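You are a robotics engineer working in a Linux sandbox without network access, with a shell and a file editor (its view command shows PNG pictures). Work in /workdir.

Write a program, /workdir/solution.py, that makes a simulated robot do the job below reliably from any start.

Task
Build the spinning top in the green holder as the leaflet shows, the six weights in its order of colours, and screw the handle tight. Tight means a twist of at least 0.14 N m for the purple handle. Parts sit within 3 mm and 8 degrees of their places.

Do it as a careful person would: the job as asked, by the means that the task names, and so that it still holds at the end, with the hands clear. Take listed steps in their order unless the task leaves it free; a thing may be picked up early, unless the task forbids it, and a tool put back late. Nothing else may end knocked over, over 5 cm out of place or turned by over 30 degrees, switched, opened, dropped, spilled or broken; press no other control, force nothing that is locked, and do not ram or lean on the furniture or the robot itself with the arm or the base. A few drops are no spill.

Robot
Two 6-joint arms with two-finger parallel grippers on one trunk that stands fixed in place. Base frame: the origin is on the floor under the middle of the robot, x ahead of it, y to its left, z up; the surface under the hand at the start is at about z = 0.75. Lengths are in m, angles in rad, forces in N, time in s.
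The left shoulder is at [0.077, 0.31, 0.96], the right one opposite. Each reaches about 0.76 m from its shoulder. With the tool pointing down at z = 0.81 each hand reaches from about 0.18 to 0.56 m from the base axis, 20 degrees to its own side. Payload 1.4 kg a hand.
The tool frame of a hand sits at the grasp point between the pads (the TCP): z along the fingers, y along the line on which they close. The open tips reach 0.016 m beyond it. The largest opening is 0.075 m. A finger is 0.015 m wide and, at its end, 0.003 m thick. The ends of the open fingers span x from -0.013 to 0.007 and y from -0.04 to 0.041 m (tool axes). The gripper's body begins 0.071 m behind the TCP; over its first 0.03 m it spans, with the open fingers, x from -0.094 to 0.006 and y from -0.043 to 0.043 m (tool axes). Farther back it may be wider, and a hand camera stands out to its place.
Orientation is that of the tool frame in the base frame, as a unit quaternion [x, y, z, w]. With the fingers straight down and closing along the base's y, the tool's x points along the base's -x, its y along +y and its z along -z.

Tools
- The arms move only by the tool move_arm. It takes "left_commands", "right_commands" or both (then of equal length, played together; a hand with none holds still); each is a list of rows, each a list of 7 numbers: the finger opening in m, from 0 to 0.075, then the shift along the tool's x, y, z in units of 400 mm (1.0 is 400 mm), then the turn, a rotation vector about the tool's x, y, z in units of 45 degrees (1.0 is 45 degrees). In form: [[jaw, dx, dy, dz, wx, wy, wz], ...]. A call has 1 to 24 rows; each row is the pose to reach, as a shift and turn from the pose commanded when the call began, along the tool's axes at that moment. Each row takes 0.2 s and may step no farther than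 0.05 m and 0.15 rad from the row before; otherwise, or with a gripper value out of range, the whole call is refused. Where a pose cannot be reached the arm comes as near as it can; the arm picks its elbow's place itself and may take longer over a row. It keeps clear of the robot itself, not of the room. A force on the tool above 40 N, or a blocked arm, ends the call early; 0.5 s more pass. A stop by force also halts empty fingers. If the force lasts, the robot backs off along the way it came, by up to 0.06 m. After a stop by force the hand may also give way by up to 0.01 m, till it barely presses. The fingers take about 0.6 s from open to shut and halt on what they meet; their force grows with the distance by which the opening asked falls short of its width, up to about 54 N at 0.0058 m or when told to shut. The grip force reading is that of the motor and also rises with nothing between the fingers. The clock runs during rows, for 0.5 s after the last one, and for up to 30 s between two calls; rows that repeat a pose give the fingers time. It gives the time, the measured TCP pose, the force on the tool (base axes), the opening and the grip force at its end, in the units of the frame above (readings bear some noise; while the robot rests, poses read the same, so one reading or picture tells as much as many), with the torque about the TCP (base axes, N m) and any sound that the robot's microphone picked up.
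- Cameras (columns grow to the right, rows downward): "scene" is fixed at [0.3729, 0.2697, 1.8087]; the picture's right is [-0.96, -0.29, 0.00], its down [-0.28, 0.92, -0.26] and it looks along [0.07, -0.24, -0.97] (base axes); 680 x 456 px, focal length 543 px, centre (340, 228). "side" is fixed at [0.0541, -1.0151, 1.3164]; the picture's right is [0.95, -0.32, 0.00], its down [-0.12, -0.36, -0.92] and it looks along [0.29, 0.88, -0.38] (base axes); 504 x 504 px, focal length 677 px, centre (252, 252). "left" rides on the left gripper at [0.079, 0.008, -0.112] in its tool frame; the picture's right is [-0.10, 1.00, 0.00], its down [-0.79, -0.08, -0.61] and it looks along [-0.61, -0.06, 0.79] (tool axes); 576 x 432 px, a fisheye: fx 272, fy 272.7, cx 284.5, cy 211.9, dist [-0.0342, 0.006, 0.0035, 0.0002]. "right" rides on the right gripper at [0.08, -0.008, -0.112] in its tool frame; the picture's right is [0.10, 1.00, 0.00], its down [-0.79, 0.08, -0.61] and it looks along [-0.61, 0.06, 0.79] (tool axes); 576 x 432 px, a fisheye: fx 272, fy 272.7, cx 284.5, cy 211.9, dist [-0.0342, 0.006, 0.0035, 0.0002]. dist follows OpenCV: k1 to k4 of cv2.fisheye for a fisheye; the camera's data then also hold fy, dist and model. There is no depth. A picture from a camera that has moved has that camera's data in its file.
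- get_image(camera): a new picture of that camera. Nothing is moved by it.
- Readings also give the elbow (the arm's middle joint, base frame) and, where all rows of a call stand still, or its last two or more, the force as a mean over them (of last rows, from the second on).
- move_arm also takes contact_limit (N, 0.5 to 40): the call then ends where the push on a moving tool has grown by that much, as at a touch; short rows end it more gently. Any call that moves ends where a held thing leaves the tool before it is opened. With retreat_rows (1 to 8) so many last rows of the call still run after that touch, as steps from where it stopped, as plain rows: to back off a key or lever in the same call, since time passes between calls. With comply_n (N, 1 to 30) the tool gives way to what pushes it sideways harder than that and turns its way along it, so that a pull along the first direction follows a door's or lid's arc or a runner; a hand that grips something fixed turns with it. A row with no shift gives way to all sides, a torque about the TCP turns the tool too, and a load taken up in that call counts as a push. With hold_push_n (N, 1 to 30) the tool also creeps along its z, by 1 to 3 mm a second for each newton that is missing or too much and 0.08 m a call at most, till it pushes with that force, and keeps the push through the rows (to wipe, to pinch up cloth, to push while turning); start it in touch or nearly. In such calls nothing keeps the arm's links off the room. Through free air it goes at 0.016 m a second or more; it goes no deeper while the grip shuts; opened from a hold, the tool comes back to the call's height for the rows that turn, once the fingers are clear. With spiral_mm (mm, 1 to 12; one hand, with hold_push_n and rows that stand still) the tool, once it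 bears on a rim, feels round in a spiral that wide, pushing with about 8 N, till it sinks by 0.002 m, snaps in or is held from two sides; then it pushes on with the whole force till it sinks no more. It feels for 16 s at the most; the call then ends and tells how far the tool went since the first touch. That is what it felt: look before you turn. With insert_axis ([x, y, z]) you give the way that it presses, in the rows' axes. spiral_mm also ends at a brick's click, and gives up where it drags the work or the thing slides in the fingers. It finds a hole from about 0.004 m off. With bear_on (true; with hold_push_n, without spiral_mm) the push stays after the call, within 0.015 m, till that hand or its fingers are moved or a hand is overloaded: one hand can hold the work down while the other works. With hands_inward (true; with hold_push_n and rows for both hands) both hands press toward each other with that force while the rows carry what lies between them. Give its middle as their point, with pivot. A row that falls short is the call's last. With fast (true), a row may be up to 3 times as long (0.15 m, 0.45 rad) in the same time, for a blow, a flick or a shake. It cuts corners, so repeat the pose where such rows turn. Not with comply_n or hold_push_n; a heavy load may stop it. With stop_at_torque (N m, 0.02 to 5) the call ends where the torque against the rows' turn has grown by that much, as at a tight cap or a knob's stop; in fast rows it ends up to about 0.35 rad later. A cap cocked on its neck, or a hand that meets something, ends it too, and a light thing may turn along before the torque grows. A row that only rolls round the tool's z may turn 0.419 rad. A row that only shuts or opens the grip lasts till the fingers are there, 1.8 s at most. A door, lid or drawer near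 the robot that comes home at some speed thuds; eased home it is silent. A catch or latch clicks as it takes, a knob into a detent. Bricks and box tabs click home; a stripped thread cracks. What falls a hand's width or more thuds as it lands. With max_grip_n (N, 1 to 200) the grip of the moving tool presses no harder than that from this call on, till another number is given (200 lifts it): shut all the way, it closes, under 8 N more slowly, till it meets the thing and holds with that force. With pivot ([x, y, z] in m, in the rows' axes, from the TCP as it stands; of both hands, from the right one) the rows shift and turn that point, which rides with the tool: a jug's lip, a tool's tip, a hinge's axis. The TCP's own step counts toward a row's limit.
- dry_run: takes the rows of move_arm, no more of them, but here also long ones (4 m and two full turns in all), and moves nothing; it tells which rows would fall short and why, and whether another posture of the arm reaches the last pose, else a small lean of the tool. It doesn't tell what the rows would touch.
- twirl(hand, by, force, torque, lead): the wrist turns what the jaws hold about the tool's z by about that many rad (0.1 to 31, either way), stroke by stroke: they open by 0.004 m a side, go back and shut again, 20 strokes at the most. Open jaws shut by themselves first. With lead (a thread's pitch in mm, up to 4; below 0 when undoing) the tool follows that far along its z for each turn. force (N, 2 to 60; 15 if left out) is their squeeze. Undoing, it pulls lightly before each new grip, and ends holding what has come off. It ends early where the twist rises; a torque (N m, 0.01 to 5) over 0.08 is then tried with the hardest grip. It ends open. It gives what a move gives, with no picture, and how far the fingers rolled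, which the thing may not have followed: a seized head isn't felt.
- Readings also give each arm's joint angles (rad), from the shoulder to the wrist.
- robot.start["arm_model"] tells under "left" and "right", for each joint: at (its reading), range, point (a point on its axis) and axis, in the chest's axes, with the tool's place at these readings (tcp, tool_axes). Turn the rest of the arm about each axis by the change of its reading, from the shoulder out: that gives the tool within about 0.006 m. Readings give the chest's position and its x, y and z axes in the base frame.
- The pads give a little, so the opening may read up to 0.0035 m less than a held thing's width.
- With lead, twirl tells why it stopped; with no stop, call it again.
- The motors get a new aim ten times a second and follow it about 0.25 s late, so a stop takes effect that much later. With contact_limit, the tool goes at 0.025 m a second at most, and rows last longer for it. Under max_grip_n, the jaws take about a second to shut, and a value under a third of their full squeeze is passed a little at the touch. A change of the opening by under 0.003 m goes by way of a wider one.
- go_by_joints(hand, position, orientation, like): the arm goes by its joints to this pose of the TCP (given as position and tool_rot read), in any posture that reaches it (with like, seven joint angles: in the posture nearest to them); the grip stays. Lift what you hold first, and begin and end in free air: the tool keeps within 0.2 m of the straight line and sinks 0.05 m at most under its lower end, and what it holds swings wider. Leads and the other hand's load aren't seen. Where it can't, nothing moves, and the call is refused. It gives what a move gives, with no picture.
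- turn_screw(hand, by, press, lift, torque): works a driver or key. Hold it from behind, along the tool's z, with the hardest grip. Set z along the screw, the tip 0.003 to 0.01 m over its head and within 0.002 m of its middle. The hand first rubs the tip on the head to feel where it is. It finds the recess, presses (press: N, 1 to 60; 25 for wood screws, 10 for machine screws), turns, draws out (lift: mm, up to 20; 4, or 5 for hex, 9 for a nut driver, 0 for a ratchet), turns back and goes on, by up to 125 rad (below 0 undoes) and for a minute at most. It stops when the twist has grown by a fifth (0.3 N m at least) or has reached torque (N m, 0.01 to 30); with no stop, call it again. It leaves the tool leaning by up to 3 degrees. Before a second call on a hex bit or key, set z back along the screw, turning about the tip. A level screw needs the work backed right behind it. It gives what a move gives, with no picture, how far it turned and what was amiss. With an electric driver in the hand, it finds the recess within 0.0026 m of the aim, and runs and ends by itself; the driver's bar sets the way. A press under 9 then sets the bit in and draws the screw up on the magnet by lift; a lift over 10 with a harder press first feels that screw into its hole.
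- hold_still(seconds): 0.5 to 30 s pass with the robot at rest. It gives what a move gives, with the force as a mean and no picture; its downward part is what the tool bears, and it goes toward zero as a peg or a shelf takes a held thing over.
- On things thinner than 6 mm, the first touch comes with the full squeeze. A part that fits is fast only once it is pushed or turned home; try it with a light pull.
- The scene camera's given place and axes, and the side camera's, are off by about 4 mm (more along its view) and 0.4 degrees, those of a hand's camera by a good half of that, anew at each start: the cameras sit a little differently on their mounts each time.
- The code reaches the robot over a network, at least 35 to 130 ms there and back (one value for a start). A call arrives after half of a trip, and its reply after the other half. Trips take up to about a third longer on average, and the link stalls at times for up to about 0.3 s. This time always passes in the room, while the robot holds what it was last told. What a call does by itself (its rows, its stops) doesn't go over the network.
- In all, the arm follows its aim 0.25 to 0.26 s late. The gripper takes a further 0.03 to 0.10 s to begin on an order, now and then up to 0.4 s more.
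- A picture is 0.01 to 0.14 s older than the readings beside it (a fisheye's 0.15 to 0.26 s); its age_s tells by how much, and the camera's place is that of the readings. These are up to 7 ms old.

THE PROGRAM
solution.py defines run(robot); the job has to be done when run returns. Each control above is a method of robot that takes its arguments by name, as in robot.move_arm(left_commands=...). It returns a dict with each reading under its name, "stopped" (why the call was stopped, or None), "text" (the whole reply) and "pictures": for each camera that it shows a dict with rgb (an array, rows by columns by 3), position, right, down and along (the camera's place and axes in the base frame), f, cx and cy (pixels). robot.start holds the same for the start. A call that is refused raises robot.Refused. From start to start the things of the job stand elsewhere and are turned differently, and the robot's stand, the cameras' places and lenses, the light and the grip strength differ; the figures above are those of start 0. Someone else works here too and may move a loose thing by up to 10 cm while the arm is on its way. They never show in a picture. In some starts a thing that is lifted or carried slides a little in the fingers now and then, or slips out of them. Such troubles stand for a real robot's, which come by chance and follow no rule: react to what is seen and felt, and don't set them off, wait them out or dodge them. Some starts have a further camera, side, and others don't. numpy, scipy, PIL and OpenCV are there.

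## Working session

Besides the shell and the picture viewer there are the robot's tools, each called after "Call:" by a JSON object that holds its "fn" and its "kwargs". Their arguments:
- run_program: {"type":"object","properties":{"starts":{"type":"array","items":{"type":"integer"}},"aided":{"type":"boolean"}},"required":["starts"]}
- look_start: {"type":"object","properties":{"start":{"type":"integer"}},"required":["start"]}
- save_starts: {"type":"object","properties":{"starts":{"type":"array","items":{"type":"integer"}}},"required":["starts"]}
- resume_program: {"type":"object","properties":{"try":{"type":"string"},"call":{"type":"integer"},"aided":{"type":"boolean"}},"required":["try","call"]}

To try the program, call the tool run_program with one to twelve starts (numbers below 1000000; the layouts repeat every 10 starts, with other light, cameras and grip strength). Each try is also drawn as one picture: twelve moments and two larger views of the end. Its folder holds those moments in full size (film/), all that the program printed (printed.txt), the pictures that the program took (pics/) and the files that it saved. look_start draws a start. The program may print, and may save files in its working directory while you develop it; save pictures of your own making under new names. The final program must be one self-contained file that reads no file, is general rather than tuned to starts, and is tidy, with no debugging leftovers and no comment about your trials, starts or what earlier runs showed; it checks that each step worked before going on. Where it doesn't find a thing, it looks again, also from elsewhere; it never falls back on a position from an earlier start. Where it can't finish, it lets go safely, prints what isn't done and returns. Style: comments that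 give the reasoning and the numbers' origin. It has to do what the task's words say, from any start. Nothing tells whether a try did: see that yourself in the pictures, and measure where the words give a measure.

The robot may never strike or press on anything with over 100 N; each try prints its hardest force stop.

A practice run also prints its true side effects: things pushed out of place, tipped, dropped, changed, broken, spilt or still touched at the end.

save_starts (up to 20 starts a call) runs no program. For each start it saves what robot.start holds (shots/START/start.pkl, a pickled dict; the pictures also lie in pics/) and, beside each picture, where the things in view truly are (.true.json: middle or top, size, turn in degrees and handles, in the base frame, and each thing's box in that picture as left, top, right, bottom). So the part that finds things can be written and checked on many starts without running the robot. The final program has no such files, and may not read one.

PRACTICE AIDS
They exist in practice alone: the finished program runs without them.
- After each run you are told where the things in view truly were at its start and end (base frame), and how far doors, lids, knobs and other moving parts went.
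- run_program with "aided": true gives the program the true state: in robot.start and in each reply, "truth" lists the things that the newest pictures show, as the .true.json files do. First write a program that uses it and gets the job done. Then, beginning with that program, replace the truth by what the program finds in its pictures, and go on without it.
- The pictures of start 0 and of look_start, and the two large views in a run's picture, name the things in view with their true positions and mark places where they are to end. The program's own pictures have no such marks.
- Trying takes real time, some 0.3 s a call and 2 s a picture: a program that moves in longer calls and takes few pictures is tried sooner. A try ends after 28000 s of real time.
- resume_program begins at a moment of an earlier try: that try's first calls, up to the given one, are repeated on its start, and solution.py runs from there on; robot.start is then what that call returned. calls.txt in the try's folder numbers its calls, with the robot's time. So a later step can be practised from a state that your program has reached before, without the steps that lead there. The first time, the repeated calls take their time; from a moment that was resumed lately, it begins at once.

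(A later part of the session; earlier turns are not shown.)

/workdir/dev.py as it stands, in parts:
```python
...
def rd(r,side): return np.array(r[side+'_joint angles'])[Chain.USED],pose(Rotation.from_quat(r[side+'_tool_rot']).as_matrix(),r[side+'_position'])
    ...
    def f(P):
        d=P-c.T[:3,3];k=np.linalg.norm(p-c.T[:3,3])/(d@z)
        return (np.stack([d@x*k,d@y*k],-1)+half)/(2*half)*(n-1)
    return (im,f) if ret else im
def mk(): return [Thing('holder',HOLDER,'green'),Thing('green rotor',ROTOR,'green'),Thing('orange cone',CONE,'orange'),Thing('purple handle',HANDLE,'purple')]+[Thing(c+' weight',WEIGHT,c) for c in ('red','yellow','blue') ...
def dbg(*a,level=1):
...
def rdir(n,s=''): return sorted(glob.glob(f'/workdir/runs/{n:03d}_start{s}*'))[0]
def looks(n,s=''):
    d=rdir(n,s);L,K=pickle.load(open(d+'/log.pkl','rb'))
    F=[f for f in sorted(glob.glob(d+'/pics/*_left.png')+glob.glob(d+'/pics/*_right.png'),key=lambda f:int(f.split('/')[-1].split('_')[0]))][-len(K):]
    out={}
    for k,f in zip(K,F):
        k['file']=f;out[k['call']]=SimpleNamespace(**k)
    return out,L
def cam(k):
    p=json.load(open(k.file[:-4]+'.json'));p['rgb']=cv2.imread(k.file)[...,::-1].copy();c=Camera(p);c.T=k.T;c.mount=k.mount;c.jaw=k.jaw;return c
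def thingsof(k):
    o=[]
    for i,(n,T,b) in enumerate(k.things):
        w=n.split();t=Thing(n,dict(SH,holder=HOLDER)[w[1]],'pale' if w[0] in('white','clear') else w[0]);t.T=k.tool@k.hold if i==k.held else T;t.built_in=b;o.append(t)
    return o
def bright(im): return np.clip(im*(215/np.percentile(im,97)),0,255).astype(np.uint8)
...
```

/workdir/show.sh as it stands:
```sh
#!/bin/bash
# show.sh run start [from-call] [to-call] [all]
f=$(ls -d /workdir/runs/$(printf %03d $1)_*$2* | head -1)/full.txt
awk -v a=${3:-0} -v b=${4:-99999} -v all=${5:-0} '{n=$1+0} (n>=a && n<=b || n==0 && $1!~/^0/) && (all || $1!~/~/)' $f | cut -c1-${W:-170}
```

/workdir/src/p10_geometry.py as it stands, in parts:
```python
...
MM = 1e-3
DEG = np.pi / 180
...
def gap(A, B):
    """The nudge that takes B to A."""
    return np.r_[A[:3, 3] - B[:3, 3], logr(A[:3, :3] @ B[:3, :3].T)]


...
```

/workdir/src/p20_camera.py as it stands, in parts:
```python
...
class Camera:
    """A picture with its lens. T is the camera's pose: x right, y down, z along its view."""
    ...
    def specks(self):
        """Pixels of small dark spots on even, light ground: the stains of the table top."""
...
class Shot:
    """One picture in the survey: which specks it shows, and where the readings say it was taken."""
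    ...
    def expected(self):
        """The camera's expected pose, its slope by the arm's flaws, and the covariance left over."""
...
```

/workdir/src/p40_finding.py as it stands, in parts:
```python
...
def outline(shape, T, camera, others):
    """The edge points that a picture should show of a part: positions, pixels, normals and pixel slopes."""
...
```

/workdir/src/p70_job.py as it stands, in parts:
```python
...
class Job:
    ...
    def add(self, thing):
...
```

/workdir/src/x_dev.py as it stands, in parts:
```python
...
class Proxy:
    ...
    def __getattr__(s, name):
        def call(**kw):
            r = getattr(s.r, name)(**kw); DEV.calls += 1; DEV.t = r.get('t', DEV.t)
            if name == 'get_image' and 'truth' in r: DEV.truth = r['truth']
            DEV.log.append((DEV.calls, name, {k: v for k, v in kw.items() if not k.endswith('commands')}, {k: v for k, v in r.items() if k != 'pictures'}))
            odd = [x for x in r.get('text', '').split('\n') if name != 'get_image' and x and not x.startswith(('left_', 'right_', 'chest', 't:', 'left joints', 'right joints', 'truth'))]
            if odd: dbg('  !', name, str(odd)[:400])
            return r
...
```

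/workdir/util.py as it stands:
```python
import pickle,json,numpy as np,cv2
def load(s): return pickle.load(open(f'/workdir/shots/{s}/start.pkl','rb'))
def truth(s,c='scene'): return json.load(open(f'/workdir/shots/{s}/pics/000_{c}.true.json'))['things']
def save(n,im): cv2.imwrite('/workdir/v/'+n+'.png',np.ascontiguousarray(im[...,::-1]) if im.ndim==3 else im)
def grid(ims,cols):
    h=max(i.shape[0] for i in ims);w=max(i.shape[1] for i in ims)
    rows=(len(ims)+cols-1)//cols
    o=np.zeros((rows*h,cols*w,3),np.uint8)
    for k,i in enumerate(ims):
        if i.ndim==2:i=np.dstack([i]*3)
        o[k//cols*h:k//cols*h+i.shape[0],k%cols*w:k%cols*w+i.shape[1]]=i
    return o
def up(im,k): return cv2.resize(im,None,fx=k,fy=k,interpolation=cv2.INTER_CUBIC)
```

```bash
cd /workdir && sed -i "s/'right joints', 'truth'))/'right joints', 'truth', 'stops so far'))/" src/x_dev.py; W=170 ./show.sh 18 start18 281 312 1 | grep '^[0-9]' | grep -v 'stops so'; W=170 ./show.sh 18 start18 326 345 1 | grep '^[0-9]' | grep -v 'stops so'
cat > d1.py <<'E'
from dev import *
K,L=looks(18,18)
ims=[]
for c in K:
    if 282<=c<=306 or c in (95,98,102,105):
        k=K[c];ca=cam(k);th=thingsof(k)
        im=bright(ca.rgb)
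        for t in th:
            if t.T is not None:
                for u in outline(t.shape,t.T,ca,[])[1][::2]: cv2.circle(im,(int(u[0]*16),int(u[1]*16)),8,(255,0,255),-1,cv2.LINE_AA,4)
        for u in ca.specks(): cv2.circle(im,(int(u[0]),int(u[1])),6,(0,255,255),1)
        cv2.putText(im,'%d %d'%(c,k.known),(5,20),0,.7,(255,255,255),2);ims.append(im)
save('a',grid(ims[:9],3))
for n,name,kw,r in L[281:296]:
    if 'left_force' in r: print(n,name,r['left_force'],r['left_position'],r['left_joint angles'])
E
python d1.py
```

```text
281~   look right 16 [-0.2 0.3 -0.4] [-0.0 -0.0 0.1]
281 SEATED yellow weight 0.61 [-1.1 -1.2 -0.2 -1.3 1.1 0.2] err(-5.1 -3.2 1.0)z869 t2.0/1
281~CHECKPOINT red weight t=423 cpu=45
281~ plan red weight left cost 2.8 lean 45 twist -20
281~   route 0 0 [0, 0] lack 0.0
282~   route 0 0 [0, 0] lack 0.0
285~   look left 0 [0.0 0.0 0.0] [-0.0 -0.0 -0.0]
285~  on table 0.73 [9.4 -3.4] 0
288~   look left 0 [0.0 0.0 0.0] [0.0 0.0 -0.0]
288   on table 0.43 [-0.3 3.9] 0
291~   look left 0 [0.0 0.0 -0.0] [-0.0 -0.0 0.0]
291~  on table 0.57 [2.6 -2.7] 0
291~   settle [1.0 -1.1 -5.4] [0.1 0.4 -0.0]
292~   settle [0.8 -0.4 2.0] [0.1 0.4 0.1]
293~   settle [-1.7 -0.3 -2.7] [0.2 0.8 0.1]
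294 TROUBLE stopped in row 3 (left hand): the force on the tool passed its limit at 40 N (the readings are from after the stop); the commanded pose is now the measured on
297~ plan red weight left cost 3.0 lean 45 twist 0
297~   route 0 0 [0, 0] lack 0.0
300~   look left 0 [0.0 0.0 -0.0] [-0.0 -0.0 0.0]
300~  on table 0.74 [0.5 -3.6] 0
303~   look left 0 [0.0 0.0 0.0] [-0.0 -0.0 0.0]
303~  on table 0.63 [-3.3 0.9] 0
306~   look left 0 [0.0 -0.0 -0.0] [-0.0 -0.0 -0.0]
306~  on table 0.54 [-3.8 0.6] 0
306~   settle [-3.5 0.7 2.4] [-0.1 -0.3 -0.2]
307~   settle [0.5 0.4 1.4] [-0.1 -0.4 -0.1]
311~   look left 0 [0.0 0.0 -0.0] [-0.0 0.0 -0.0]
311   in hand 0.71 [1.2 -0.7 -1.5 -0.1 0.8 0.0] err(-1.0 -2.8 0.5)z789 t0.9/0 0
311~   route 0.03 0.07 [0, 0] lack 0.0
326~   look left 8 [-0.0 -0.7 -0.3] [-0.1 0.0 -0.0]
326 SEATED red weight 0.61 [-0.4 0.4 -0.4 1.2 0.2 -0.1] err(-5.5 -2.7 0.4)z870 t2.6/1
326~CHECKPOINT blue weight t=482 cpu=49
326~ plan blue weight right cost 0.6 lean 24 twist 0
326~   route 0 0 [0.04, 0.12] lack 0.0
327~   route 0 0 [0, 0] lack 0.0
330~   look right 20 [-0.0 0.2 0.0] [0.0 0.0 0.1]
330~  on table 0.72 [-0.0 -1.3] 20
333~   look right 21 [-0.2 0.1 -0.2] [-0.0 0.0 0.1]
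333~  on table 0.66 [-0.3 -0.0] 21
336~   look right 16 [-0.2 0.5 0.1] [-0.0 0.0 0.1]
336~  on table 0.60 [-0.1 -0.2] 16
336~   settle [-1.0 -0.8 -0.8] [-0.1 -0.0 -0.1]
337~   settle [0.7 -0.2 0.6] [0.0 -0.2 -0.2]
341~   look right 21 [0.1 -0.8 -0.5] [0.0 0.1 -0.1]
341~  in hand 0.48 [-2.3 -1.1 -1.7 0.3 0.2 -0.1] err(-4.3 -3.5 1.3)z789 t0.5/0 21
341 TROUBLE the blue weight cannot be fitted as it is held
342 TROUBLE the blue weight cannot be fitted as it is held
344 TROUBLE the blue weight cannot be fitted as it is held
282 move_arm [0.8, -0.3, -0.3] [0.2851, 0.455, 0.9957] [-0.604, 0.0, 0.0, 1.747, 1.206, 1.567, -0.007]
283 move_arm [-8.4, 1.3, -1.2] [0.7078, 0.1321, 0.8619] [0.202, 1.23, 0.0, 0.562, 0.522, 1.271, -0.377]
284 hold_still [-8.9, 1.7, -0.4] [0.7088, 0.1318, 0.8641] [0.202, 1.23, 0.0, 0.557, 0.522, 1.271, -0.377]
286 move_arm [-8.4, 0.9, 0.7] [0.7166, 0.1307, 0.8149] [0.199, 1.361, 0.0, 0.489, 0.466, 1.255, -0.384]
287 hold_still [10.7, -0.9, -2.2] [0.7136, 0.1304, 0.8091] [0.201, 1.365, 0.0, 0.494, 0.473, 1.258, -0.384]
289 move_arm [4.6, -1.6, 0.2] [0.718, 0.133, 0.798] [0.195, 1.37, 0.0, 0.541, 0.396, 1.253, -0.386]
290 hold_still [4.5, -1.3, 0.7] [0.718, 0.133, 0.7979] [0.195, 1.37, 0.0, 0.541, 0.396, 1.253, -0.386]
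292 move_arm [8.5, -2.1, -1.5] [0.7184, 0.1323, 0.791] [0.197, 1.389, 0.0, 0.531, 0.389, 1.255, -0.386]
293 move_arm [-9.0, 2.2, 1.5] [0.7208, 0.1323, 0.7958] [0.195, 1.393, 0.0, 0.506, 0.4, 1.253, -0.386]
294 move_arm [9.7, -2.2, -3.6] [0.7126, 0.133, 0.7775] [0.195, 1.421, 0.0, 0.496, 0.429, 1.251, -0.384]
295 hold_still [12.3, -2.4, -1.9] [0.7149, 0.1328, 0.783] [0.195, 1.414, 0.0, 0.497, 0.422, 1.251, -0.384]
296 move_arm [-7.6, 1.6, 1.9] [0.717, 0.1323, 0.7873] [0.195, 1.412, 0.0, 0.49, 0.422, 1.25, -0.386]
```

View /workdir/v/a.png

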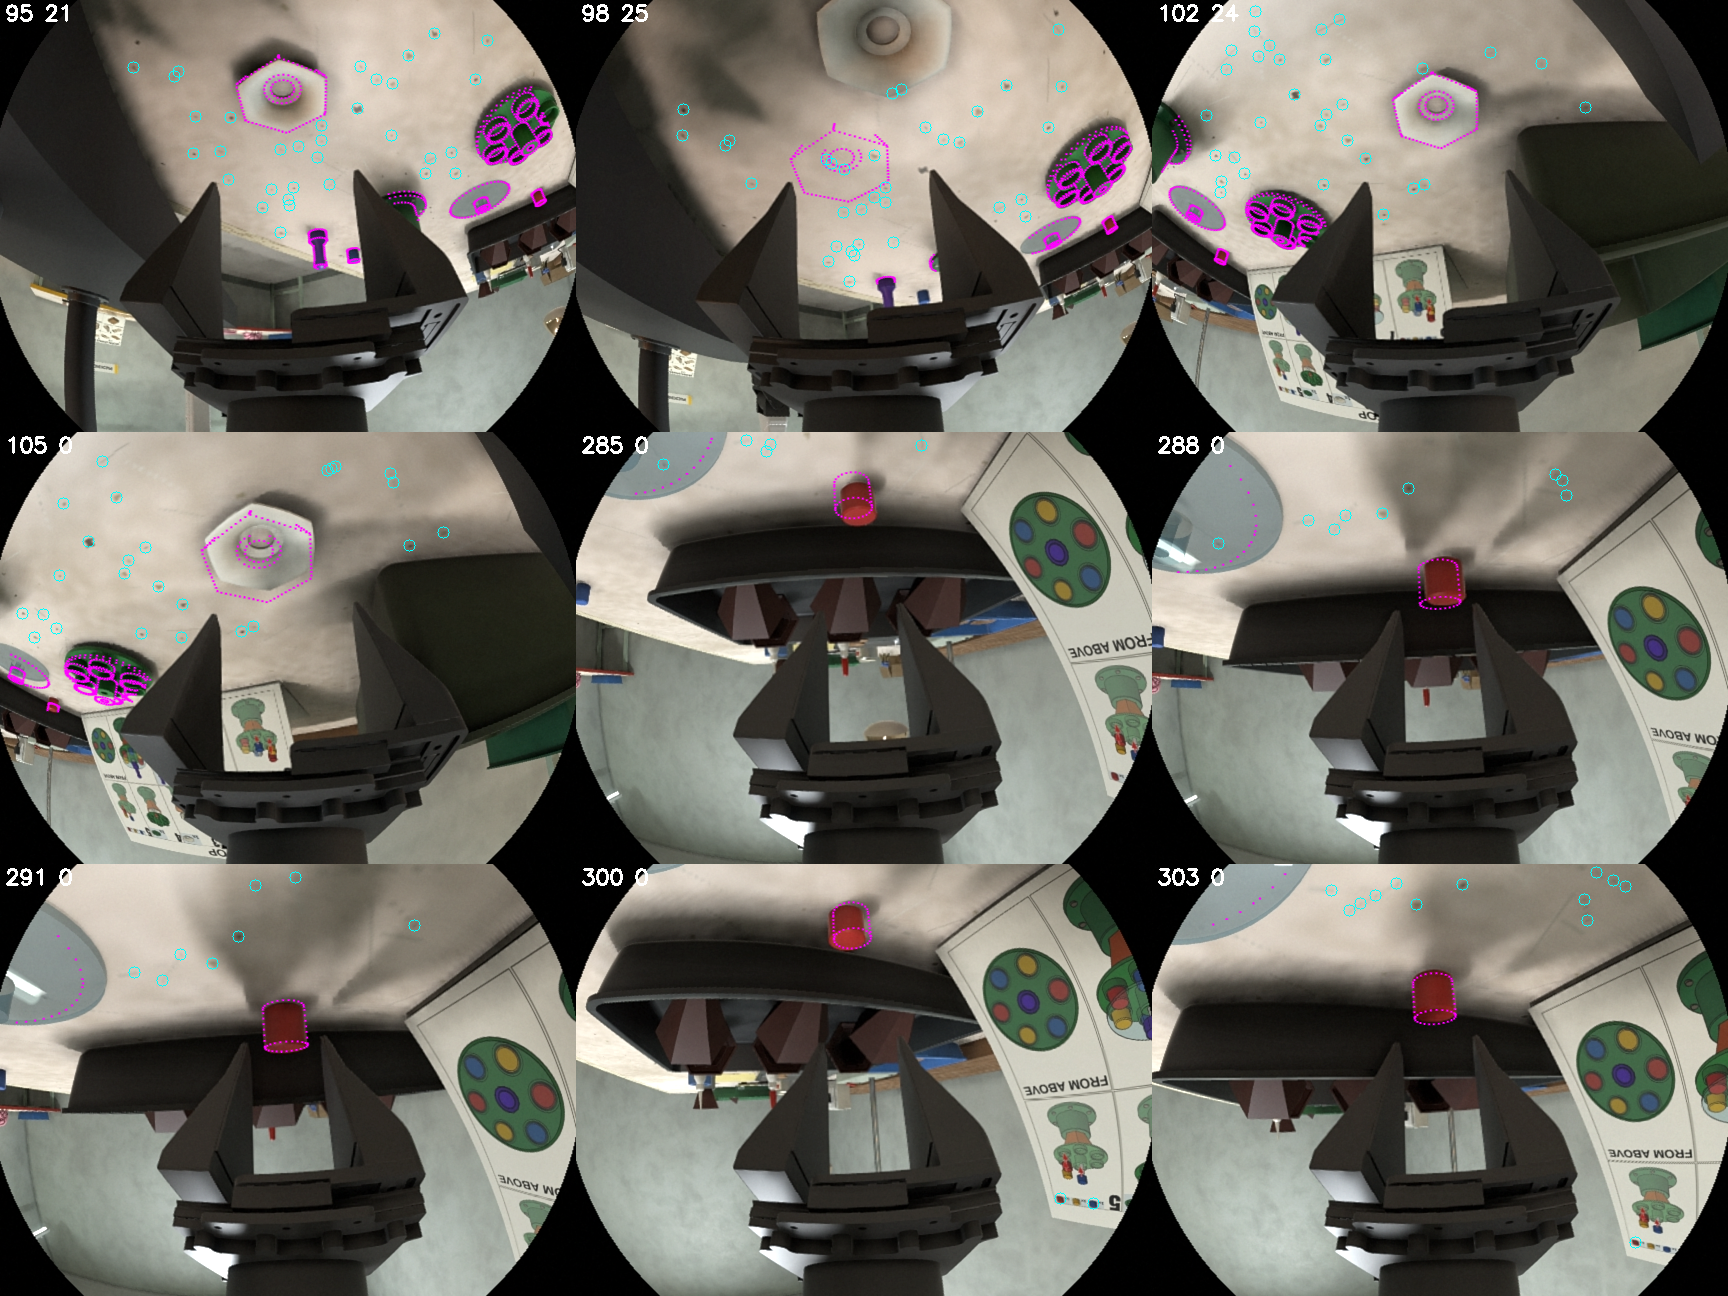

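```bash
cd /workdir && cat >> dev.py <<'E'
import types
SHAPES={k:v for k,v in globals().items() if isinstance(v,Shape)}
def mmdeg(x): return np.r_[x[:3]/MM,x[3:]/DEG]
def versus(t): return ''
def loadjob(n,s,call):
    m=sys.modules['sol']=types.ModuleType('sol');m.__dict__.update({k:v for k,v in globals().items() if isinstance(v,type)})
    class Un(pickle.Unpickler):
        def persistent_load(s,k): return SHAPES.get(k)
    return Un(open(rdir(n,s)+'/cp%d.pkl'%call,'rb')).load()
def rawcam(k):
    p=json.load(open(k.file[:-4]+'.json'));p['rgb']=cv2.imread(k.file)[...,::-1].copy();return Camera(p)
E
cat > d1.py <<'E'
from dev import *
import copy
for s,cp,end in((18,92,105),(18,281,311),(12,226,229),(12,67,82)):
    K,L=looks(18,s)
    cps=sorted(int(f.split('cp')[-1][:-4]) for f in glob.glob(rdir(18,s)+'/cp*.pkl'));cp=max(c for c in cps if c<=cp)
    job=loadjob(18,s,cp)
    for c in K:
        if cp<c<=end:
            k=K[c];arm=job.arms[k.side=='right'];ca=rawcam(k)
            n=job.survey.add(Shot(ca,arm.chain,k.q,k.read))
            if n==0:
                for mult in (3,8,20):
                    sv=copy.deepcopy(job.survey);ca=rawcam(k);sh=Shot(ca,sv.chains[k.side=='right'],k.q,k.read);sh.play*=mult
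                    e=sh.expected()[0];n=sv.add(sh);print(s,c,mult,n,len(ca.specks()),np.round(mmdeg(gap(ca.T,e)),1),np.round(k.q,2) if mult==3 else '')
K,L=looks(18,18)
for n,name,kw,r in L[92:106]:
    if 'left_force' in r: print(n,name,r['left_force'],r['left_position'],r['left_joint angles'])
for n,name,kw,r in L:
    for t in r.get('truth',[]):
        if t['name']=='olive crate' and name=='get_image' and n<160: print(n,t['centre'][:2],end=';')
E
python d1.py
```

```text
18 105 3 18 25 [ 3.1  0.5  2.   0.6 -1.1 -0.1] [-0.18 -0.1   2.65  0.22  1.76  0.35]
18 105 8 18 25 [ 3.   0.2  1.9  0.7 -1.1 -0.1] 
18 105 20 18 25 [ 3.   0.1  1.9  0.7 -1.1 -0.1] 
18 285 3 0 5 [0. 0. 0. 0. 0. 0.] [ 0.2   1.23  0.56  0.52  1.27 -0.38]
18 285 8 0 5 [0. 0. 0. 0. 0. 0.] 
18 285 20 0 5 [0. 0. 0. 0. 0. 0.] 
18 288 3 0 9 [0. 0. 0. 0. 0. 0.] [ 0.2   1.36  0.49  0.47  1.26 -0.38]
18 288 8 0 9 [0. 0. 0. 0. 0. 0.] 
18 288 20 0 9 [0. 0. 0. 0. 0. 0.] 
18 291 3 0 8 [0. 0. 0. 0. 0. 0.] [ 0.2   1.37  0.54  0.4   1.25 -0.39]
18 291 8 0 8 [0. 0. 0. 0. 0. 0.] 
18 291 20 0 8 [0. 0. 0. 0. 0. 0.] 
18 300 3 0 2 [0. 0. 0. 0. 0. 0.] [ 0.25  1.26  0.5   0.49  1.54 -0.09]
18 300 8 0 2 [0. 0. 0. 0. 0. 0.] 
18 300 20 0 2 [0. 0. 0. 0. 0. 0.] 
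18 303 3 0 13 [0. 0. 0. 0. 0. 0.] [ 0.26  1.33  0.56  0.39  1.54 -0.09]
18 303 8 0 13 [0. 0. 0. 0. 0. 0.] 
18 303 20 0 13 [0. 0. 0. 0. 0. 0.] 
18 306 3 0 14 [0. 0. 0. 0. 0. 0.] [ 0.26  1.31  0.69  0.27  1.55 -0.08]
18 306 8 0 14 [0. 0. 0. 0. 0. 0.] 
18 306 20 0 14 [0. 0. 0. 0. 0. 0.] 
18 311 3 0 11 [0. 0. 0. 0. 0. 0.] [ 0.26  1.24  0.72  0.32  1.54 -0.08]
18 311 8 0 11 [0. 0. 0. 0. 0. 0.] 
18 311 20 0 11 [0. 0. 0. 0. 0. 0.] 
12 229 3 0 30 [0. 0. 0. 0. 0. 0.] [ 0.22  0.31  2.03  0.44  1.59 -0.03]
12 229 8 20 30 [-15.5  -3.2  -7.1  -0.7   3.4   0.2] 
12 229 20 22 30 [-16.4  -3.4  -7.7  -0.7   3.1   0.2] 
12 79 3 0 6 [0. 0. 0. 0. 0. 0.] [ 0.49  0.51  1.38  0.52  1.14 -0.44]
12 79 8 0 6 [0. 0. 0. 0. 0. 0.] 
12 79 20 0 6 [0. 0. 0. 0. 0. 0.] 
12 82 3 0 7 [0. 0. 0. 0. 0. 0.] [ 0.49  0.52  1.47  0.4   1.14 -0.42]
12 82 8 0 7 [0. 0. 0. 0. 0. 0.] 
12 82 20 0 7 [0. 0. 0. 0. 0. 0.] 
93 move_arm [-1.7, -2.1, -0.7] [0.2646, 0.2483, 0.8535] [0.101, -0.258, 0.0, 2.571, 0.651, 1.138, -1.386]
94 hold_still [0.5, 0.1, 0.1] [0.2646, 0.2483, 0.8534] [0.103, -0.258, 0.0, 2.571, 0.651, 1.138, -1.386]
96 move_arm [-1.8, -6.8, 20.6] [0.2733, 0.2667, 0.8098] [0.086, -0.12, 0.0, 2.672, 0.391, 1.229, -1.403]
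97 hold_still [-1.3, -7.3, 21.5] [0.2733, 0.2668, 0.8098] [0.086, -0.12, 0.0, 2.672, 0.391, 1.229, -1.403]
99 move_arm [0.8, -0.5, -0.8] [0.2678, 0.2515, 0.8546] [0.089, -0.257, 0.0, 2.564, 0.651, 1.141, -1.393]
100 move_arm [-0.2, 0.0, 1.5] [0.2774, 0.3381, 0.8548] [-0.168, -0.227, 0.0, 2.539, 0.504, 1.679, 0.391]
101 hold_still [-0.3, 0.3, 1.9] [0.2773, 0.3381, 0.8547] [-0.168, -0.227, 0.0, 2.539, 0.504, 1.679, 0.391]
103 move_arm [-3.6, -9.9, 30.9] [0.2818, 0.3569, 0.8138] [-0.178, -0.099, 0.0, 2.651, 0.22, 1.761, 0.351]
104 hold_still [-2.5, -8.0, 28.1] [0.2817, 0.357, 0.8138] [-0.178, -0.099, 0.0, 2.651, 0.22, 1.763, 0.351]
106 move_arm [0.6, 0.1, -2.2] [0.2747, 0.3433, 0.8516] [-0.182, -0.237, 0.0, 2.562, 0.478, 1.689, 0.375]
19 [0.29, 0.615];23 [0.29, 0.615];26 [0.29, 0.615];29 [0.29, 0.615];32 [0.29, 0.615];35 [0.29, 0.615];38 [0.29, 0.615];40 [0.29, 0.615];95 [0.29, 0.615];98 [0.29, 0.625];102 [0.29, 0.625];105 [0.288, 0.64];113 [0.288, 0.64];116 [0.288, 0.64];119 [0.288, 0.64];122 [0.288, 0.64];125 [0.288, 0.64];128 [0.288, 0.64];131 [0.288, 0.64];152 [0.288, 0.64];155 [0.288, 0.64];158 [0.288, 0.64];
```

```bash
cd /workdir && cat > d1.py <<'E'
from dev import *
K,L=looks(18,12)
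for n,name,kw,r in L[222:236]:
    if 'left_force' in r: print(n,name,r['t'],r['right_force'],r['right_position'],r['right_joint angles'],r['left_position'])
ims=[]
for c in K:
    if c in (226,229,234,95,98,103,79,82,102):
        k=K[c];ca=cam(k);th=thingsof(k)
        im=bright(ca.rgb);print(c,k.side,json.load(open(k.file[:-4]+'.json')).get('age_s'),[(t['centre']) for t in k.truth if t['name']==('red weight' if c>200 else 'white ring')])
        for t in th:
            if t.T is not None:
                for u in outline(t.shape,t.T,ca,[])[1][::2]: cv2.circle(im,(int(u[0]*16),int(u[1]*16)),8,(255,0,255),-1,cv2.LINE_AA,4)
        for u in ca.specks(): cv2.circle(im,(int(u[0]),int(u[1])),6,(0,255,255),1)
        cv2.putText(im,'%d %d'%(c,k.known),(5,20),0,.7,(255,255,255),2);ims.append(im)
save('a',grid(ims[1:2]+ims[3:4]+ims[-2:],2))
E
python d1.py
```

```text
224 move_arm 310.0 [7.4, 4.1, 0.1] [0.5304, -0.0318, 0.9121] [0.503, 1.115, 0.0, 0.389, 1.288, 1.428, -0.358] [0.2858, 0.4541, 0.9949]
225 hold_still 311.1 [6.0, 3.1, 0.2] [0.5334, -0.0303, 0.9167] [0.503, 1.107, 0.0, 0.389, 1.274, 1.428, -0.358] [0.2858, 0.454, 0.9949]
227 move_arm 314.1 [-0.8, -0.2, -1.5] [0.4132, -0.225, 0.8435] [0.222, 0.311, 0.0, 2.032, 0.442, 1.59, -0.03] [0.2857, 0.454, 0.995]
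228 hold_still 315.1 [-2.8, 0.3, -1.2] [0.4127, -0.225, 0.8435] [0.222, 0.311, 0.0, 2.03, 0.445, 1.59, -0.03] [0.2857, 0.4541, 0.995]
230 move_arm 316.6 [-1.8, -0.9, -0.6] [0.4146, -0.2252, 0.8453] [0.22, 0.311, 0.0, 2.023, 0.45, 1.59, -0.026] [0.2857, 0.454, 0.995]
231 move_arm 317.9 [-0.3, 0.6, -3.3] [0.4153, -0.2251, 0.8753] [0.22, 0.264, 0.0, 1.951, 0.571, 1.59, -0.024] [0.2857, 0.454, 0.995]
232 move_arm 320.2 [-3.7, -0.5, -0.4] [0.4203, -0.121, 0.8447] [0.449, 0.464, 0.0, 1.796, 0.562, 1.443, -0.38] [0.2857, 0.4541, 0.995]
233 hold_still 321.3 [-3.1, -0.4, 0.1] [0.4204, -0.1211, 0.8447] [0.449, 0.464, 0.0, 1.796, 0.562, 1.445, -0.379] [0.2857, 0.454, 0.995]
235 move_arm 323.1 [-1.9, -1.3, -0.2] [0.421, -0.1202, 0.845] [0.45, 0.468, 0.0, 1.791, 0.564, 1.445, -0.379] [0.2857, 0.454, 0.995]
236 move_arm 324.5 [0.3, -0.3, -2.0] [0.4198, -0.1204, 0.8742] [0.452, 0.421, 0.0, 1.733, 0.67, 1.445, -0.379] [0.2857, 0.454, 0.995]
79 left 0.187 [[0.489, 0.216, 0.758]]
82 left 0.181 [[0.489, 0.216, 0.758]]
95 left 0.171 [[0.489, 0.216, 0.758]]
98 left 0.184 [[0.476, 0.298, 0.758]]
103 left 0.168 [[0.476, 0.298, 0.758]]
226 right 0.206 [[0.385, -0.131, 0.761], [0.417, -0.221, 0.761]]
229 right 0.224 [[0.385, -0.131, 0.761], [0.417, -0.221, 0.761]]
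234 right 0.231 [[0.385, -0.131, 0.761], [0.417, -0.221, 0.761]]
```

View /workdir/v/a.png

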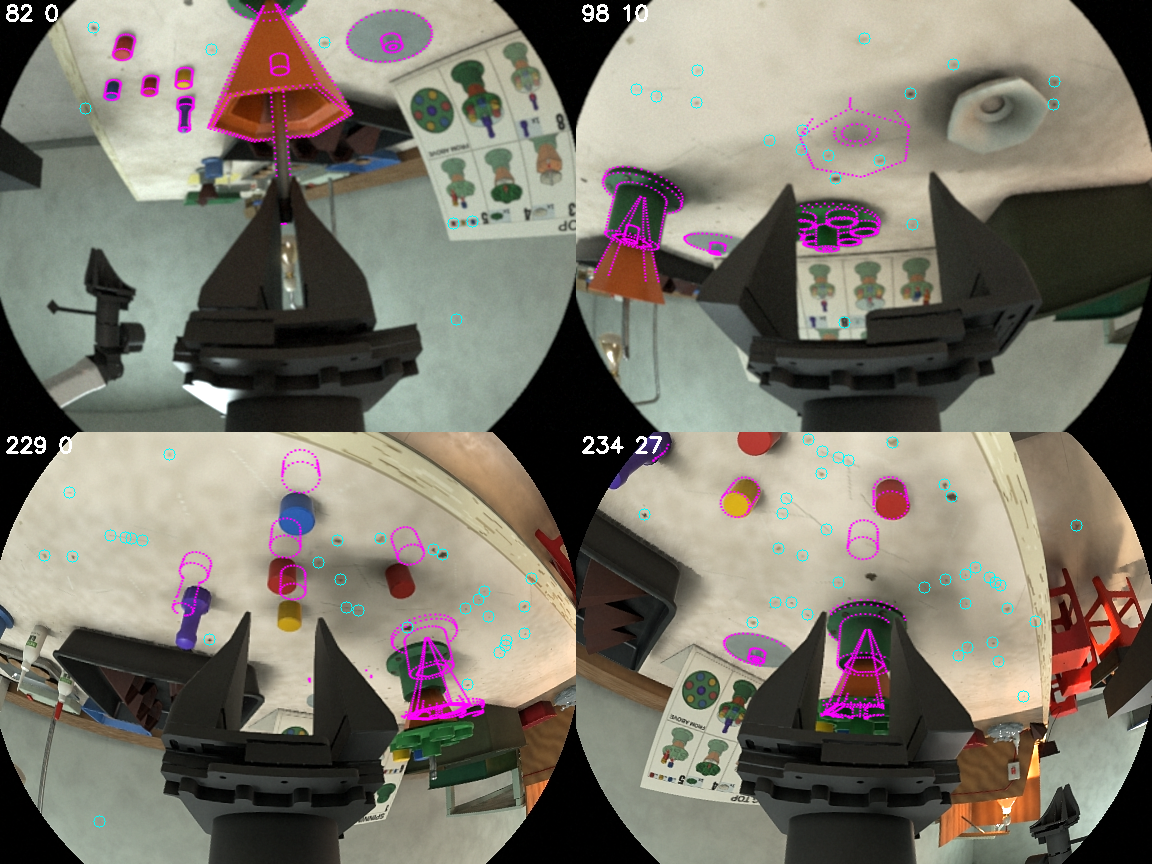

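```bash
cd /workdir && cat > d1.py <<'E'
from dev import *
for s in (10,12,17,18):
  K,L=looks(18,s)
  for c,k in K.items():
    r=L[c-2][3]
    if k.side+'_position' not in r: continue
    q,T=rd(r,k.side);g=mmdeg(gap(k.read,T))
    if np.abs(g[:3]).max()>.6 or (s,c)==(12,229): print(s,c,np.round(g,2),np.round(q,2),k.known)
K,L=looks(18,12)
print(L[228][3]['text'][:600]);print(L[227][3]['text'][:900]);print(open(K[229].file[:-4]+'.json').read()[:700].replace('\n','').replace(' ',''))
for s in (10,12,17,18):
  K,L=looks(18,s);ks=list(K)
  print(s,[(c,float(K[c].q[2]),K[c].known,K[d].known) for c,d in zip(ks,ks[1:]) if K[c].q[2]<.5])
E
python d1.py
```

```text
10 10 [ 0.64 -0.03  0.06  0.    0.13 -0.05] [0.2  0.72 1.06 1.08 1.61 0.36] 17
10 16 [ 0.72  0.94 -0.1   0.02  0.    0.04] [0.67 0.76 1.07 1.24 1.66 1.19] 13
10 19 [-0.5   0.61  0.26 -0.04  0.01  0.  ] [ 0.52  0.52  1.63  1.17  1.79 -0.94] 22
10 35 [-0.55 -0.94  0.15 -0.07  0.18 -0.05] [0.68 0.72 1.15 1.17 1.66 1.16] 30
10 43 [-0.47  0.63 -0.35 -0.01  0.02 -0.03] [ 0.74  0.74  1.44  1.38  1.87 -0.6 ] 26
10 46 [-0.53  0.65 -0.06 -0.12  0.02 -0.02] [ 0.75  0.83  1.5   1.25  1.87 -0.61] 19
10 49 [-0.77  0.82  0.05 -0.04  0.03  0.01] [ 0.74  0.88  1.5   1.18  1.88 -0.61] 18
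10 55 [-0.71  0.78  0.03 -0.04  0.14 -0.09] [ 0.74  0.82  1.5   1.24  1.87 -0.61] 19
10 147 [-0.85  0.47  0.4  -0.07 -0.03 -0.03] [ 0.17  0.92  1.07  1.16  0.75 -1.57] 10
10 150 [-0.78  0.57  0.15 -0.05  0.03  0.04] [ 0.17  0.99  1.15  1.01  0.74 -1.57] 14
10 153 [-0.74  0.75  0.36 -0.08  0.05 -0.02] [ 0.17  1.03  1.18  0.94  0.74 -1.56] 13
10 159 [-0.94  0.69  0.44  0.03  0.12 -0.12] [ 0.18  0.98  1.15  1.02  0.74 -1.56] 19
12 16 [ 0.1   0.77  0.46  0.12 -0.03 -0.04] [0.68 0.83 0.95 1.35 1.69 1.13] 12
12 19 [-0.99 -0.46 -0.09 -0.12  0.13 -0.04] [ 0.54  0.55  1.56  1.25  1.82 -0.99] 15
12 38 [-0.82 -0.27 -0.05  0.19 -0.07  0.03] [ 0.54  0.57  1.54  1.28  1.86 -0.98] 13
12 66 [-0.63 -0.54 -0.12 -0.14  0.06  0.01] [ 0.73  0.88  1.09  1.48  1.81 -0.74] 17
12 69 [-0.79 -0.47  0.02 -0.1   0.1  -0.06] [ 0.72  1.01  1.05  1.41  1.82 -0.75] 13
12 72 [-0.73 -0.51 -0.16 -0.16  0.08 -0.09] [ 0.72  1.05  1.08  1.34  1.82 -0.75] 14
12 76 [-0.76 -0.42 -0.14 -0.05  0.13  0.02] [ 0.72  1.01  1.04  1.41  1.82 -0.75] 19
12 79 [-0.46 -0.06  0.94 -0.13  0.15 -0.06] [ 0.49  0.51  1.38  0.52  1.14 -0.44] 0
12 82 [-0.34 -0.21  0.61 -0.03  0.14 -0.11] [ 0.49  0.52  1.47  0.4   1.14 -0.42] 0
12 89 [-0.45 -0.2   0.78 -0.04  0.1  -0.1 ] [ 0.49  0.57  1.6   0.22  1.14 -0.42] 7
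12 92 [-0.53 -0.22  0.89 -0.09  0.14 -0.12] [ 0.49  0.51  1.41  0.47  1.14 -0.42] 0
12 115 [-0.09  0.22  0.63 -0.03  0.   -0.  ] [-0.    0.49  2.01  0.16  1.52 -0.14] 17
12 150 [ 0.1  -0.05  0.81 -0.13  0.02 -0.11] [0.61 0.7  1.   0.89 1.65 0.08] 13
12 153 [-0.27 -0.18  0.61 -0.04  0.05 -0.08] [0.61 0.68 1.13 0.77 1.66 0.09] 17
12 165 [-0.31 -0.34  0.62 -0.13 -0.03 -0.1 ] [0.61 0.71 1.34 0.52 1.66 0.1 ] 21
12 168 [-0.2  -0.2   0.7  -0.11 -0.02 -0.18] [0.61 0.68 1.12 0.77 1.65 0.09] 14
12 177 [-0.15 -0.84  0.5  -0.03  0.1  -0.03] [ 0.8   0.44  2.23 -0.02  1.56 -0.04] 5
12 187 [-0.29 -0.32  0.62 -0.09  0.05  0.01] [ 0.49  0.82  1.05  0.76  1.37 -0.37] 14
12 229 [ 0.1  -0.02  0.15 -0.05 -0.09 -0.17] [ 0.22  0.31  2.03  0.44  1.59 -0.03] 0
12 258 [-0.04  0.61  0.17  0.05 -0.04  0.02] [0.69 0.82 0.97 1.33 1.7  1.14] 25
12 261 [-1.07 -0.31 -0.2  -0.04  0.11  0.03] [ 0.55  0.56  1.57  1.24  1.82 -1.  ] 32
12 461 [-0.03  0.49  0.76  0.06  0.03  0.  ] [0.77 0.84 0.68 1.4  2.31 1.18] 7
12 464 [-0.29  0.73  0.68 -0.01  0.02 -0.09] [0.76 1.   0.63 1.29 2.33 1.17] 10
12 491 [-0.07  0.41  0.64  0.07 -0.04 -0.09] [0.77 1.   0.64 1.3  2.32 1.2 ] 12
12 501 [-0.28  0.63  0.85 -0.02  0.03  0.01] [0.77 1.   0.65 1.3  2.31 1.19] 14
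12 510 [-0.11  0.44  0.72  0.03 -0.09  0.04] [0.77 0.98 0.68 1.28 2.32 1.19] 11
12 519 [-0.22  0.5   0.92  0.06  0.    0.01] [0.77 0.97 0.7  1.27 2.32 1.19] 12
12 529 [-0.2   0.71  0.51  0.02  0.02 -0.05] [0.76 1.02 0.6  1.32 2.31 1.18] 12
12 534 [-0.16 -0.08  0.6  -0.1  -0.05 -0.05] [ 0.6   0.48  1.44  0.7   1.57 -0.03] 23
12 556 [-0.64 -0.36  0.49  0.15  0.02 -0.01] [ 0.52  0.55  1.57  1.26  1.87 -1.  ] 19
12 563 [-0.63 -0.55  0.11 -0.03  0.05 -0.04] [ 0.62  0.71  1.08  1.47  1.57 -0.26] 25
12 569 [-0.11 -0.26  0.6  -0.12  0.01 -0.12] [ 0.45  0.93  0.74  0.98  1.48 -0.18] 17
12 572 [ 0.15  0.86  0.08 -0.03 -0.04 -0.06] [0.69 0.75 0.94 1.43 1.68 1.13] 29
12 586 [-0.46 -0.23  0.75 -0.09  0.08  0.04] [ 0.12  0.95  0.63  1.14  1.3  -0.53] 22
12 645 [-0.12  0.93 -0.04  0.09 -0.02 -0.1 ] [0.69 0.75 0.93 1.44 1.68 1.13] 34
12 648 [-1.14 -0.58 -0.14 -0.03  0.14  0.03] [ 0.55  0.53  1.46  1.38  1.82 -0.99] 21
12 659 [-0.02 -0.31  0.8  -0.06 -0.03 -0.04] [ 0.12  0.95  0.63  1.14  1.3  -0.53] 13
12 716 [-0.16 -0.04  0.82 -0.05  0.03 -0.03] [ 0.44  0.95  0.64  1.07  1.47 -0.19] 17
12 719 [-0.    0.87  0.05 -0.03  0.07 -0.02] [0.69 0.76 0.92 1.44 1.69 1.14] 31
12 722 [-0.8  -0.32  0.17 -0.08  0.13  0.01] [ 0.57  0.39  1.49  1.49  1.81 -0.96] 18
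12 733 [-0.34 -0.27  0.62 -0.04  0.09  0.05] [ 0.12  0.96  0.61  1.16  1.3  -0.52] 14
17 38 [-0.55 -0.04 -0.62 -0.08  0.02  0.03] [ 0.55  0.45  1.69  1.1   1.82 -0.95] 9
17 43 [ 0.24  0.69 -0.12 -0.13 -0.1   0.02] [ 0.78  0.81  1.4   1.48  1.94 -0.63] 27
17 148 [-0.05  0.64  0.24  0.04 -0.04  0.15] [ 0.98  0.95  1.14  0.66  1.55 -0.05] 15
17 380 [ 0.16  0.75 -0.28 -0.02  0.04  0.13] [0.75 0.73 1.1  0.79 1.56 0.03] 21
17 482 [ 0.29  0.8  -0.02 -0.07 -0.02  0.15] [0.22 0.79 0.79 1.3  1.66 0.29] 33
17 556 [ 0.01  0.77 -0.03 -0.   -0.1   0.09] [ 0.52  0.55  1.57  1.21  1.81 -1.03] 46
17 569 [-0.06  0.65  0.21 -0.02  0.02  0.09] [ 0.45  0.78  1.06  0.69  1.48 -0.13] 28
18 16 [-0.77  0.47 -0.14  0.15  0.16  0.1 ] [0.69 0.72 1.13 1.17 1.66 1.08] 23
18 19 [ 0.49 -0.7   0.28 -0.04  0.   -0.03] [ 0.55  0.48  1.69  1.09  1.79 -1.04] 22
18 29 [ 0.04  0.73 -0.6   0.13  0.   -0.1 ] [0.23 0.79 0.96 1.18 1.69 0.31] 13
18 38 [-0.41 -0.69  0.34  0.01  0.1  -0.08] [ 0.55  0.58  1.53  1.27  1.84 -0.99] 7
18 57 [ 0.63  0.09  0.07 -0.05 -0.06  0.04] [ 0.86  0.83  1.32  0.54  1.54 -0.08] 14
18 63 [ 0.69  0.05  0.29 -0.06 -0.06  0.09] [ 0.86  0.8   1.23  0.66  1.54 -0.08] 17
18 69 [ 0.65 -0.1   0.23  0.01 -0.06 -0.01] [0.81 0.81 1.41 1.22 1.48 0.04] 23
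18 95 [ 0.86 -0.9   0.42 -0.11  0.08 -0.01] [ 0.1  -0.26  2.57  0.65  1.14 -1.39] 21
18 98 [ 0.88 -1.06  0.7  -0.1  -0.04  0.07] [ 0.09 -0.12  2.67  0.39  1.23 -1.4 ] 25
18 102 [-1.28  0.38  0.1   0.11  0.09  0.04] [-0.17 -0.23  2.54  0.5   1.68  0.39] 24
18 105 [-1.1   0.5   0.23  0.14  0.04  0.04] [-0.18 -0.1   2.65  0.22  1.76  0.35] 0
18 109 [ 0.64 -0.06  0.06  0.06 -0.03  0.03] [ 0.57  0.01  2.02  0.48  1.53 -0.07] 12
18 119 [-0.65 -0.33  0.11  0.01  0.07 -0.16] [ 0.59  0.66  1.15  1.45  1.59 -0.28] 19
18 128 [ 0.6   0.75 -0.19  0.01 -0.03 -0.02] [0.67 0.9  0.75 1.49 1.7  1.11] 14
18 138 [ 0.71 -0.33  0.27 -0.02 -0.06  0.04] [ 0.61  0.76  0.97  1.4   1.54 -0.31] 22
18 147 [-0.72  0.5   0.14  0.17  0.01 -0.02] [0.7  0.72 1.05 1.25 1.66 1.1 ] 30
18 150 [ 0.44 -0.94  0.33 -0.01  0.02 -0.  ] [ 0.55  0.48  1.64  1.12  1.79 -1.04] 31
18 155 [-0.8   0.65  0.07  0.17  0.05  0.06] [-0.17 -0.23  2.55  0.48  1.68  0.36] 23
18 158 [-1.03  0.53 -0.01  0.09  0.    0.06] [-0.17 -0.09  2.66  0.23  1.68  0.38] 22
18 161 [-0.79  0.61  0.09  0.11  0.09  0.08] [-0.18  0.02  2.7   0.09  1.68  0.38] 21
18 165 [-1.01  0.3   0.06  0.12  0.1   0.1 ] [-0.18 -0.11  2.64  0.28  1.68  0.39] 26
18 168 [ 0.7  -0.12  0.13 -0.03  0.02  0.04] [ 0.57  0.47  1.27  1.04  1.47 -0.29] 12
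18 171 [ 0.7  -0.22  0.43 -0.    0.05  0.03] [ 0.58  0.48  1.33  1.    1.48 -0.29] 12
18 183 [ 0.65 -0.25  0.38  0.01 -0.09  0.1 ] [ 0.58  0.52  1.28  1.03  1.48 -0.3 ] 15
18 189 [-0.37  0.63  0.02  0.1   0.05  0.07] [0.12 0.57 1.8  0.3  1.69 0.25] 15
18 197 [-0.4   0.64  0.03  0.1   0.06  0.01] [0.13 0.56 1.81 0.3  1.7  0.26] 15
18 203 [ 0.67 -0.02  0.13 -0.01 -0.05  0.11] [ 0.57  0.32  1.58  0.73  1.48 -0.2 ] 7
18 225 [ 0.66 -0.02 -0.05 -0.1   0.01  0.08] [ 0.86  0.81  1.39  0.44  1.54 -0.07] 18
18 228 [ 0.76 -0.21  0.11 -0.13  0.01  0.02] [ 0.85  0.85  1.44  0.35  1.53 -0.07] 14
18 234 [ 0.72 -0.16  0.54 -0.08  0.01  0.11] [ 0.85  0.8   1.4   0.44  1.53 -0.07] 17
18 257 [-0.35  0.85 -0.63  0.12  0.09 -0.12] [ 0.34  1.05  1.    0.62  1.58 -0.03] 14
18 288 [-0.73  1.79 -2.77 -0.1   0.37  0.18] [ 0.2   1.36  0.49  0.47  1.26 -0.38] 0
18 323 [ 0.63  0.19  0.14 -0.03 -0.09  0.1 ] [ 0.66  0.06  2.29 -0.08  1.55 -0.07] 8
18 333 [-0.17  0.63 -0.14  0.05  0.04 -0.07] [ 0.31  0.86  1.34  0.59  1.58 -0.04] 21
taken
t: 315.1
left_position: [0.2857, 0.4541, 0.995]
left_tool_rot: [-0.293, 0.951, 0.029, 0.09]
left_force: [0.3, -0.4, 0.0]
left_mean force: [0.51, 0.15, -0.05]
left_wrist_torque: [0.01, -0.03, -0.03]
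left_width: 0.0314
left_finger_force: 0.1
left_joint angles: [-0.599, 0.0, 0.0, 1.751, 1.203, 1.573, -0.002]
left_elbow: [0.076, 0.3108, 1.2241]
right_position: [0.4127, -0.225, 0.8435]
right_tool_rot: [-0.122, 0.977, 0.008, 0.177]
right_force: [-2.8, 0.3, -1.2]
right_mean force: [-1.77, -0.14, -1.88]
right_wrist_torque: [0.01, -0.01, 0.03]
right_width: 0.0386
right_finger_force: 0.1
right_joint angles: [0.222, 0.311, 0.0, 2.03, 0.445, 1.59, -0.03]
right_elbow: [0.1579, -0.2781, 1.2109]
chest position: [0.0, -0.0002, 0.9599]
chest axes: [[1.0, 0.0, 0.0], [0.0, 1.0, 0.0], [0.0, 0.0, 1.0]]
{"position":[0.3038,-0.2581,0.9213],"right":[-0.327,0.9431,-0.0604],"down":[0.487,0.2229,0.8445],"along":[0.8099,0.2467,-0.5321],"f":272.0,"cx":284.5,"cy":211.9,"fy":272.7,"dist":[-0.0342,0.006,0.0035,0.0002],"model":"fisheye","age_s":0.224}
10 []
12 [(226, 0.389, 24, 0), (662, 0.464, 26, 15)]
17 []
18 [(288, 0.494, 0, 0)]
```

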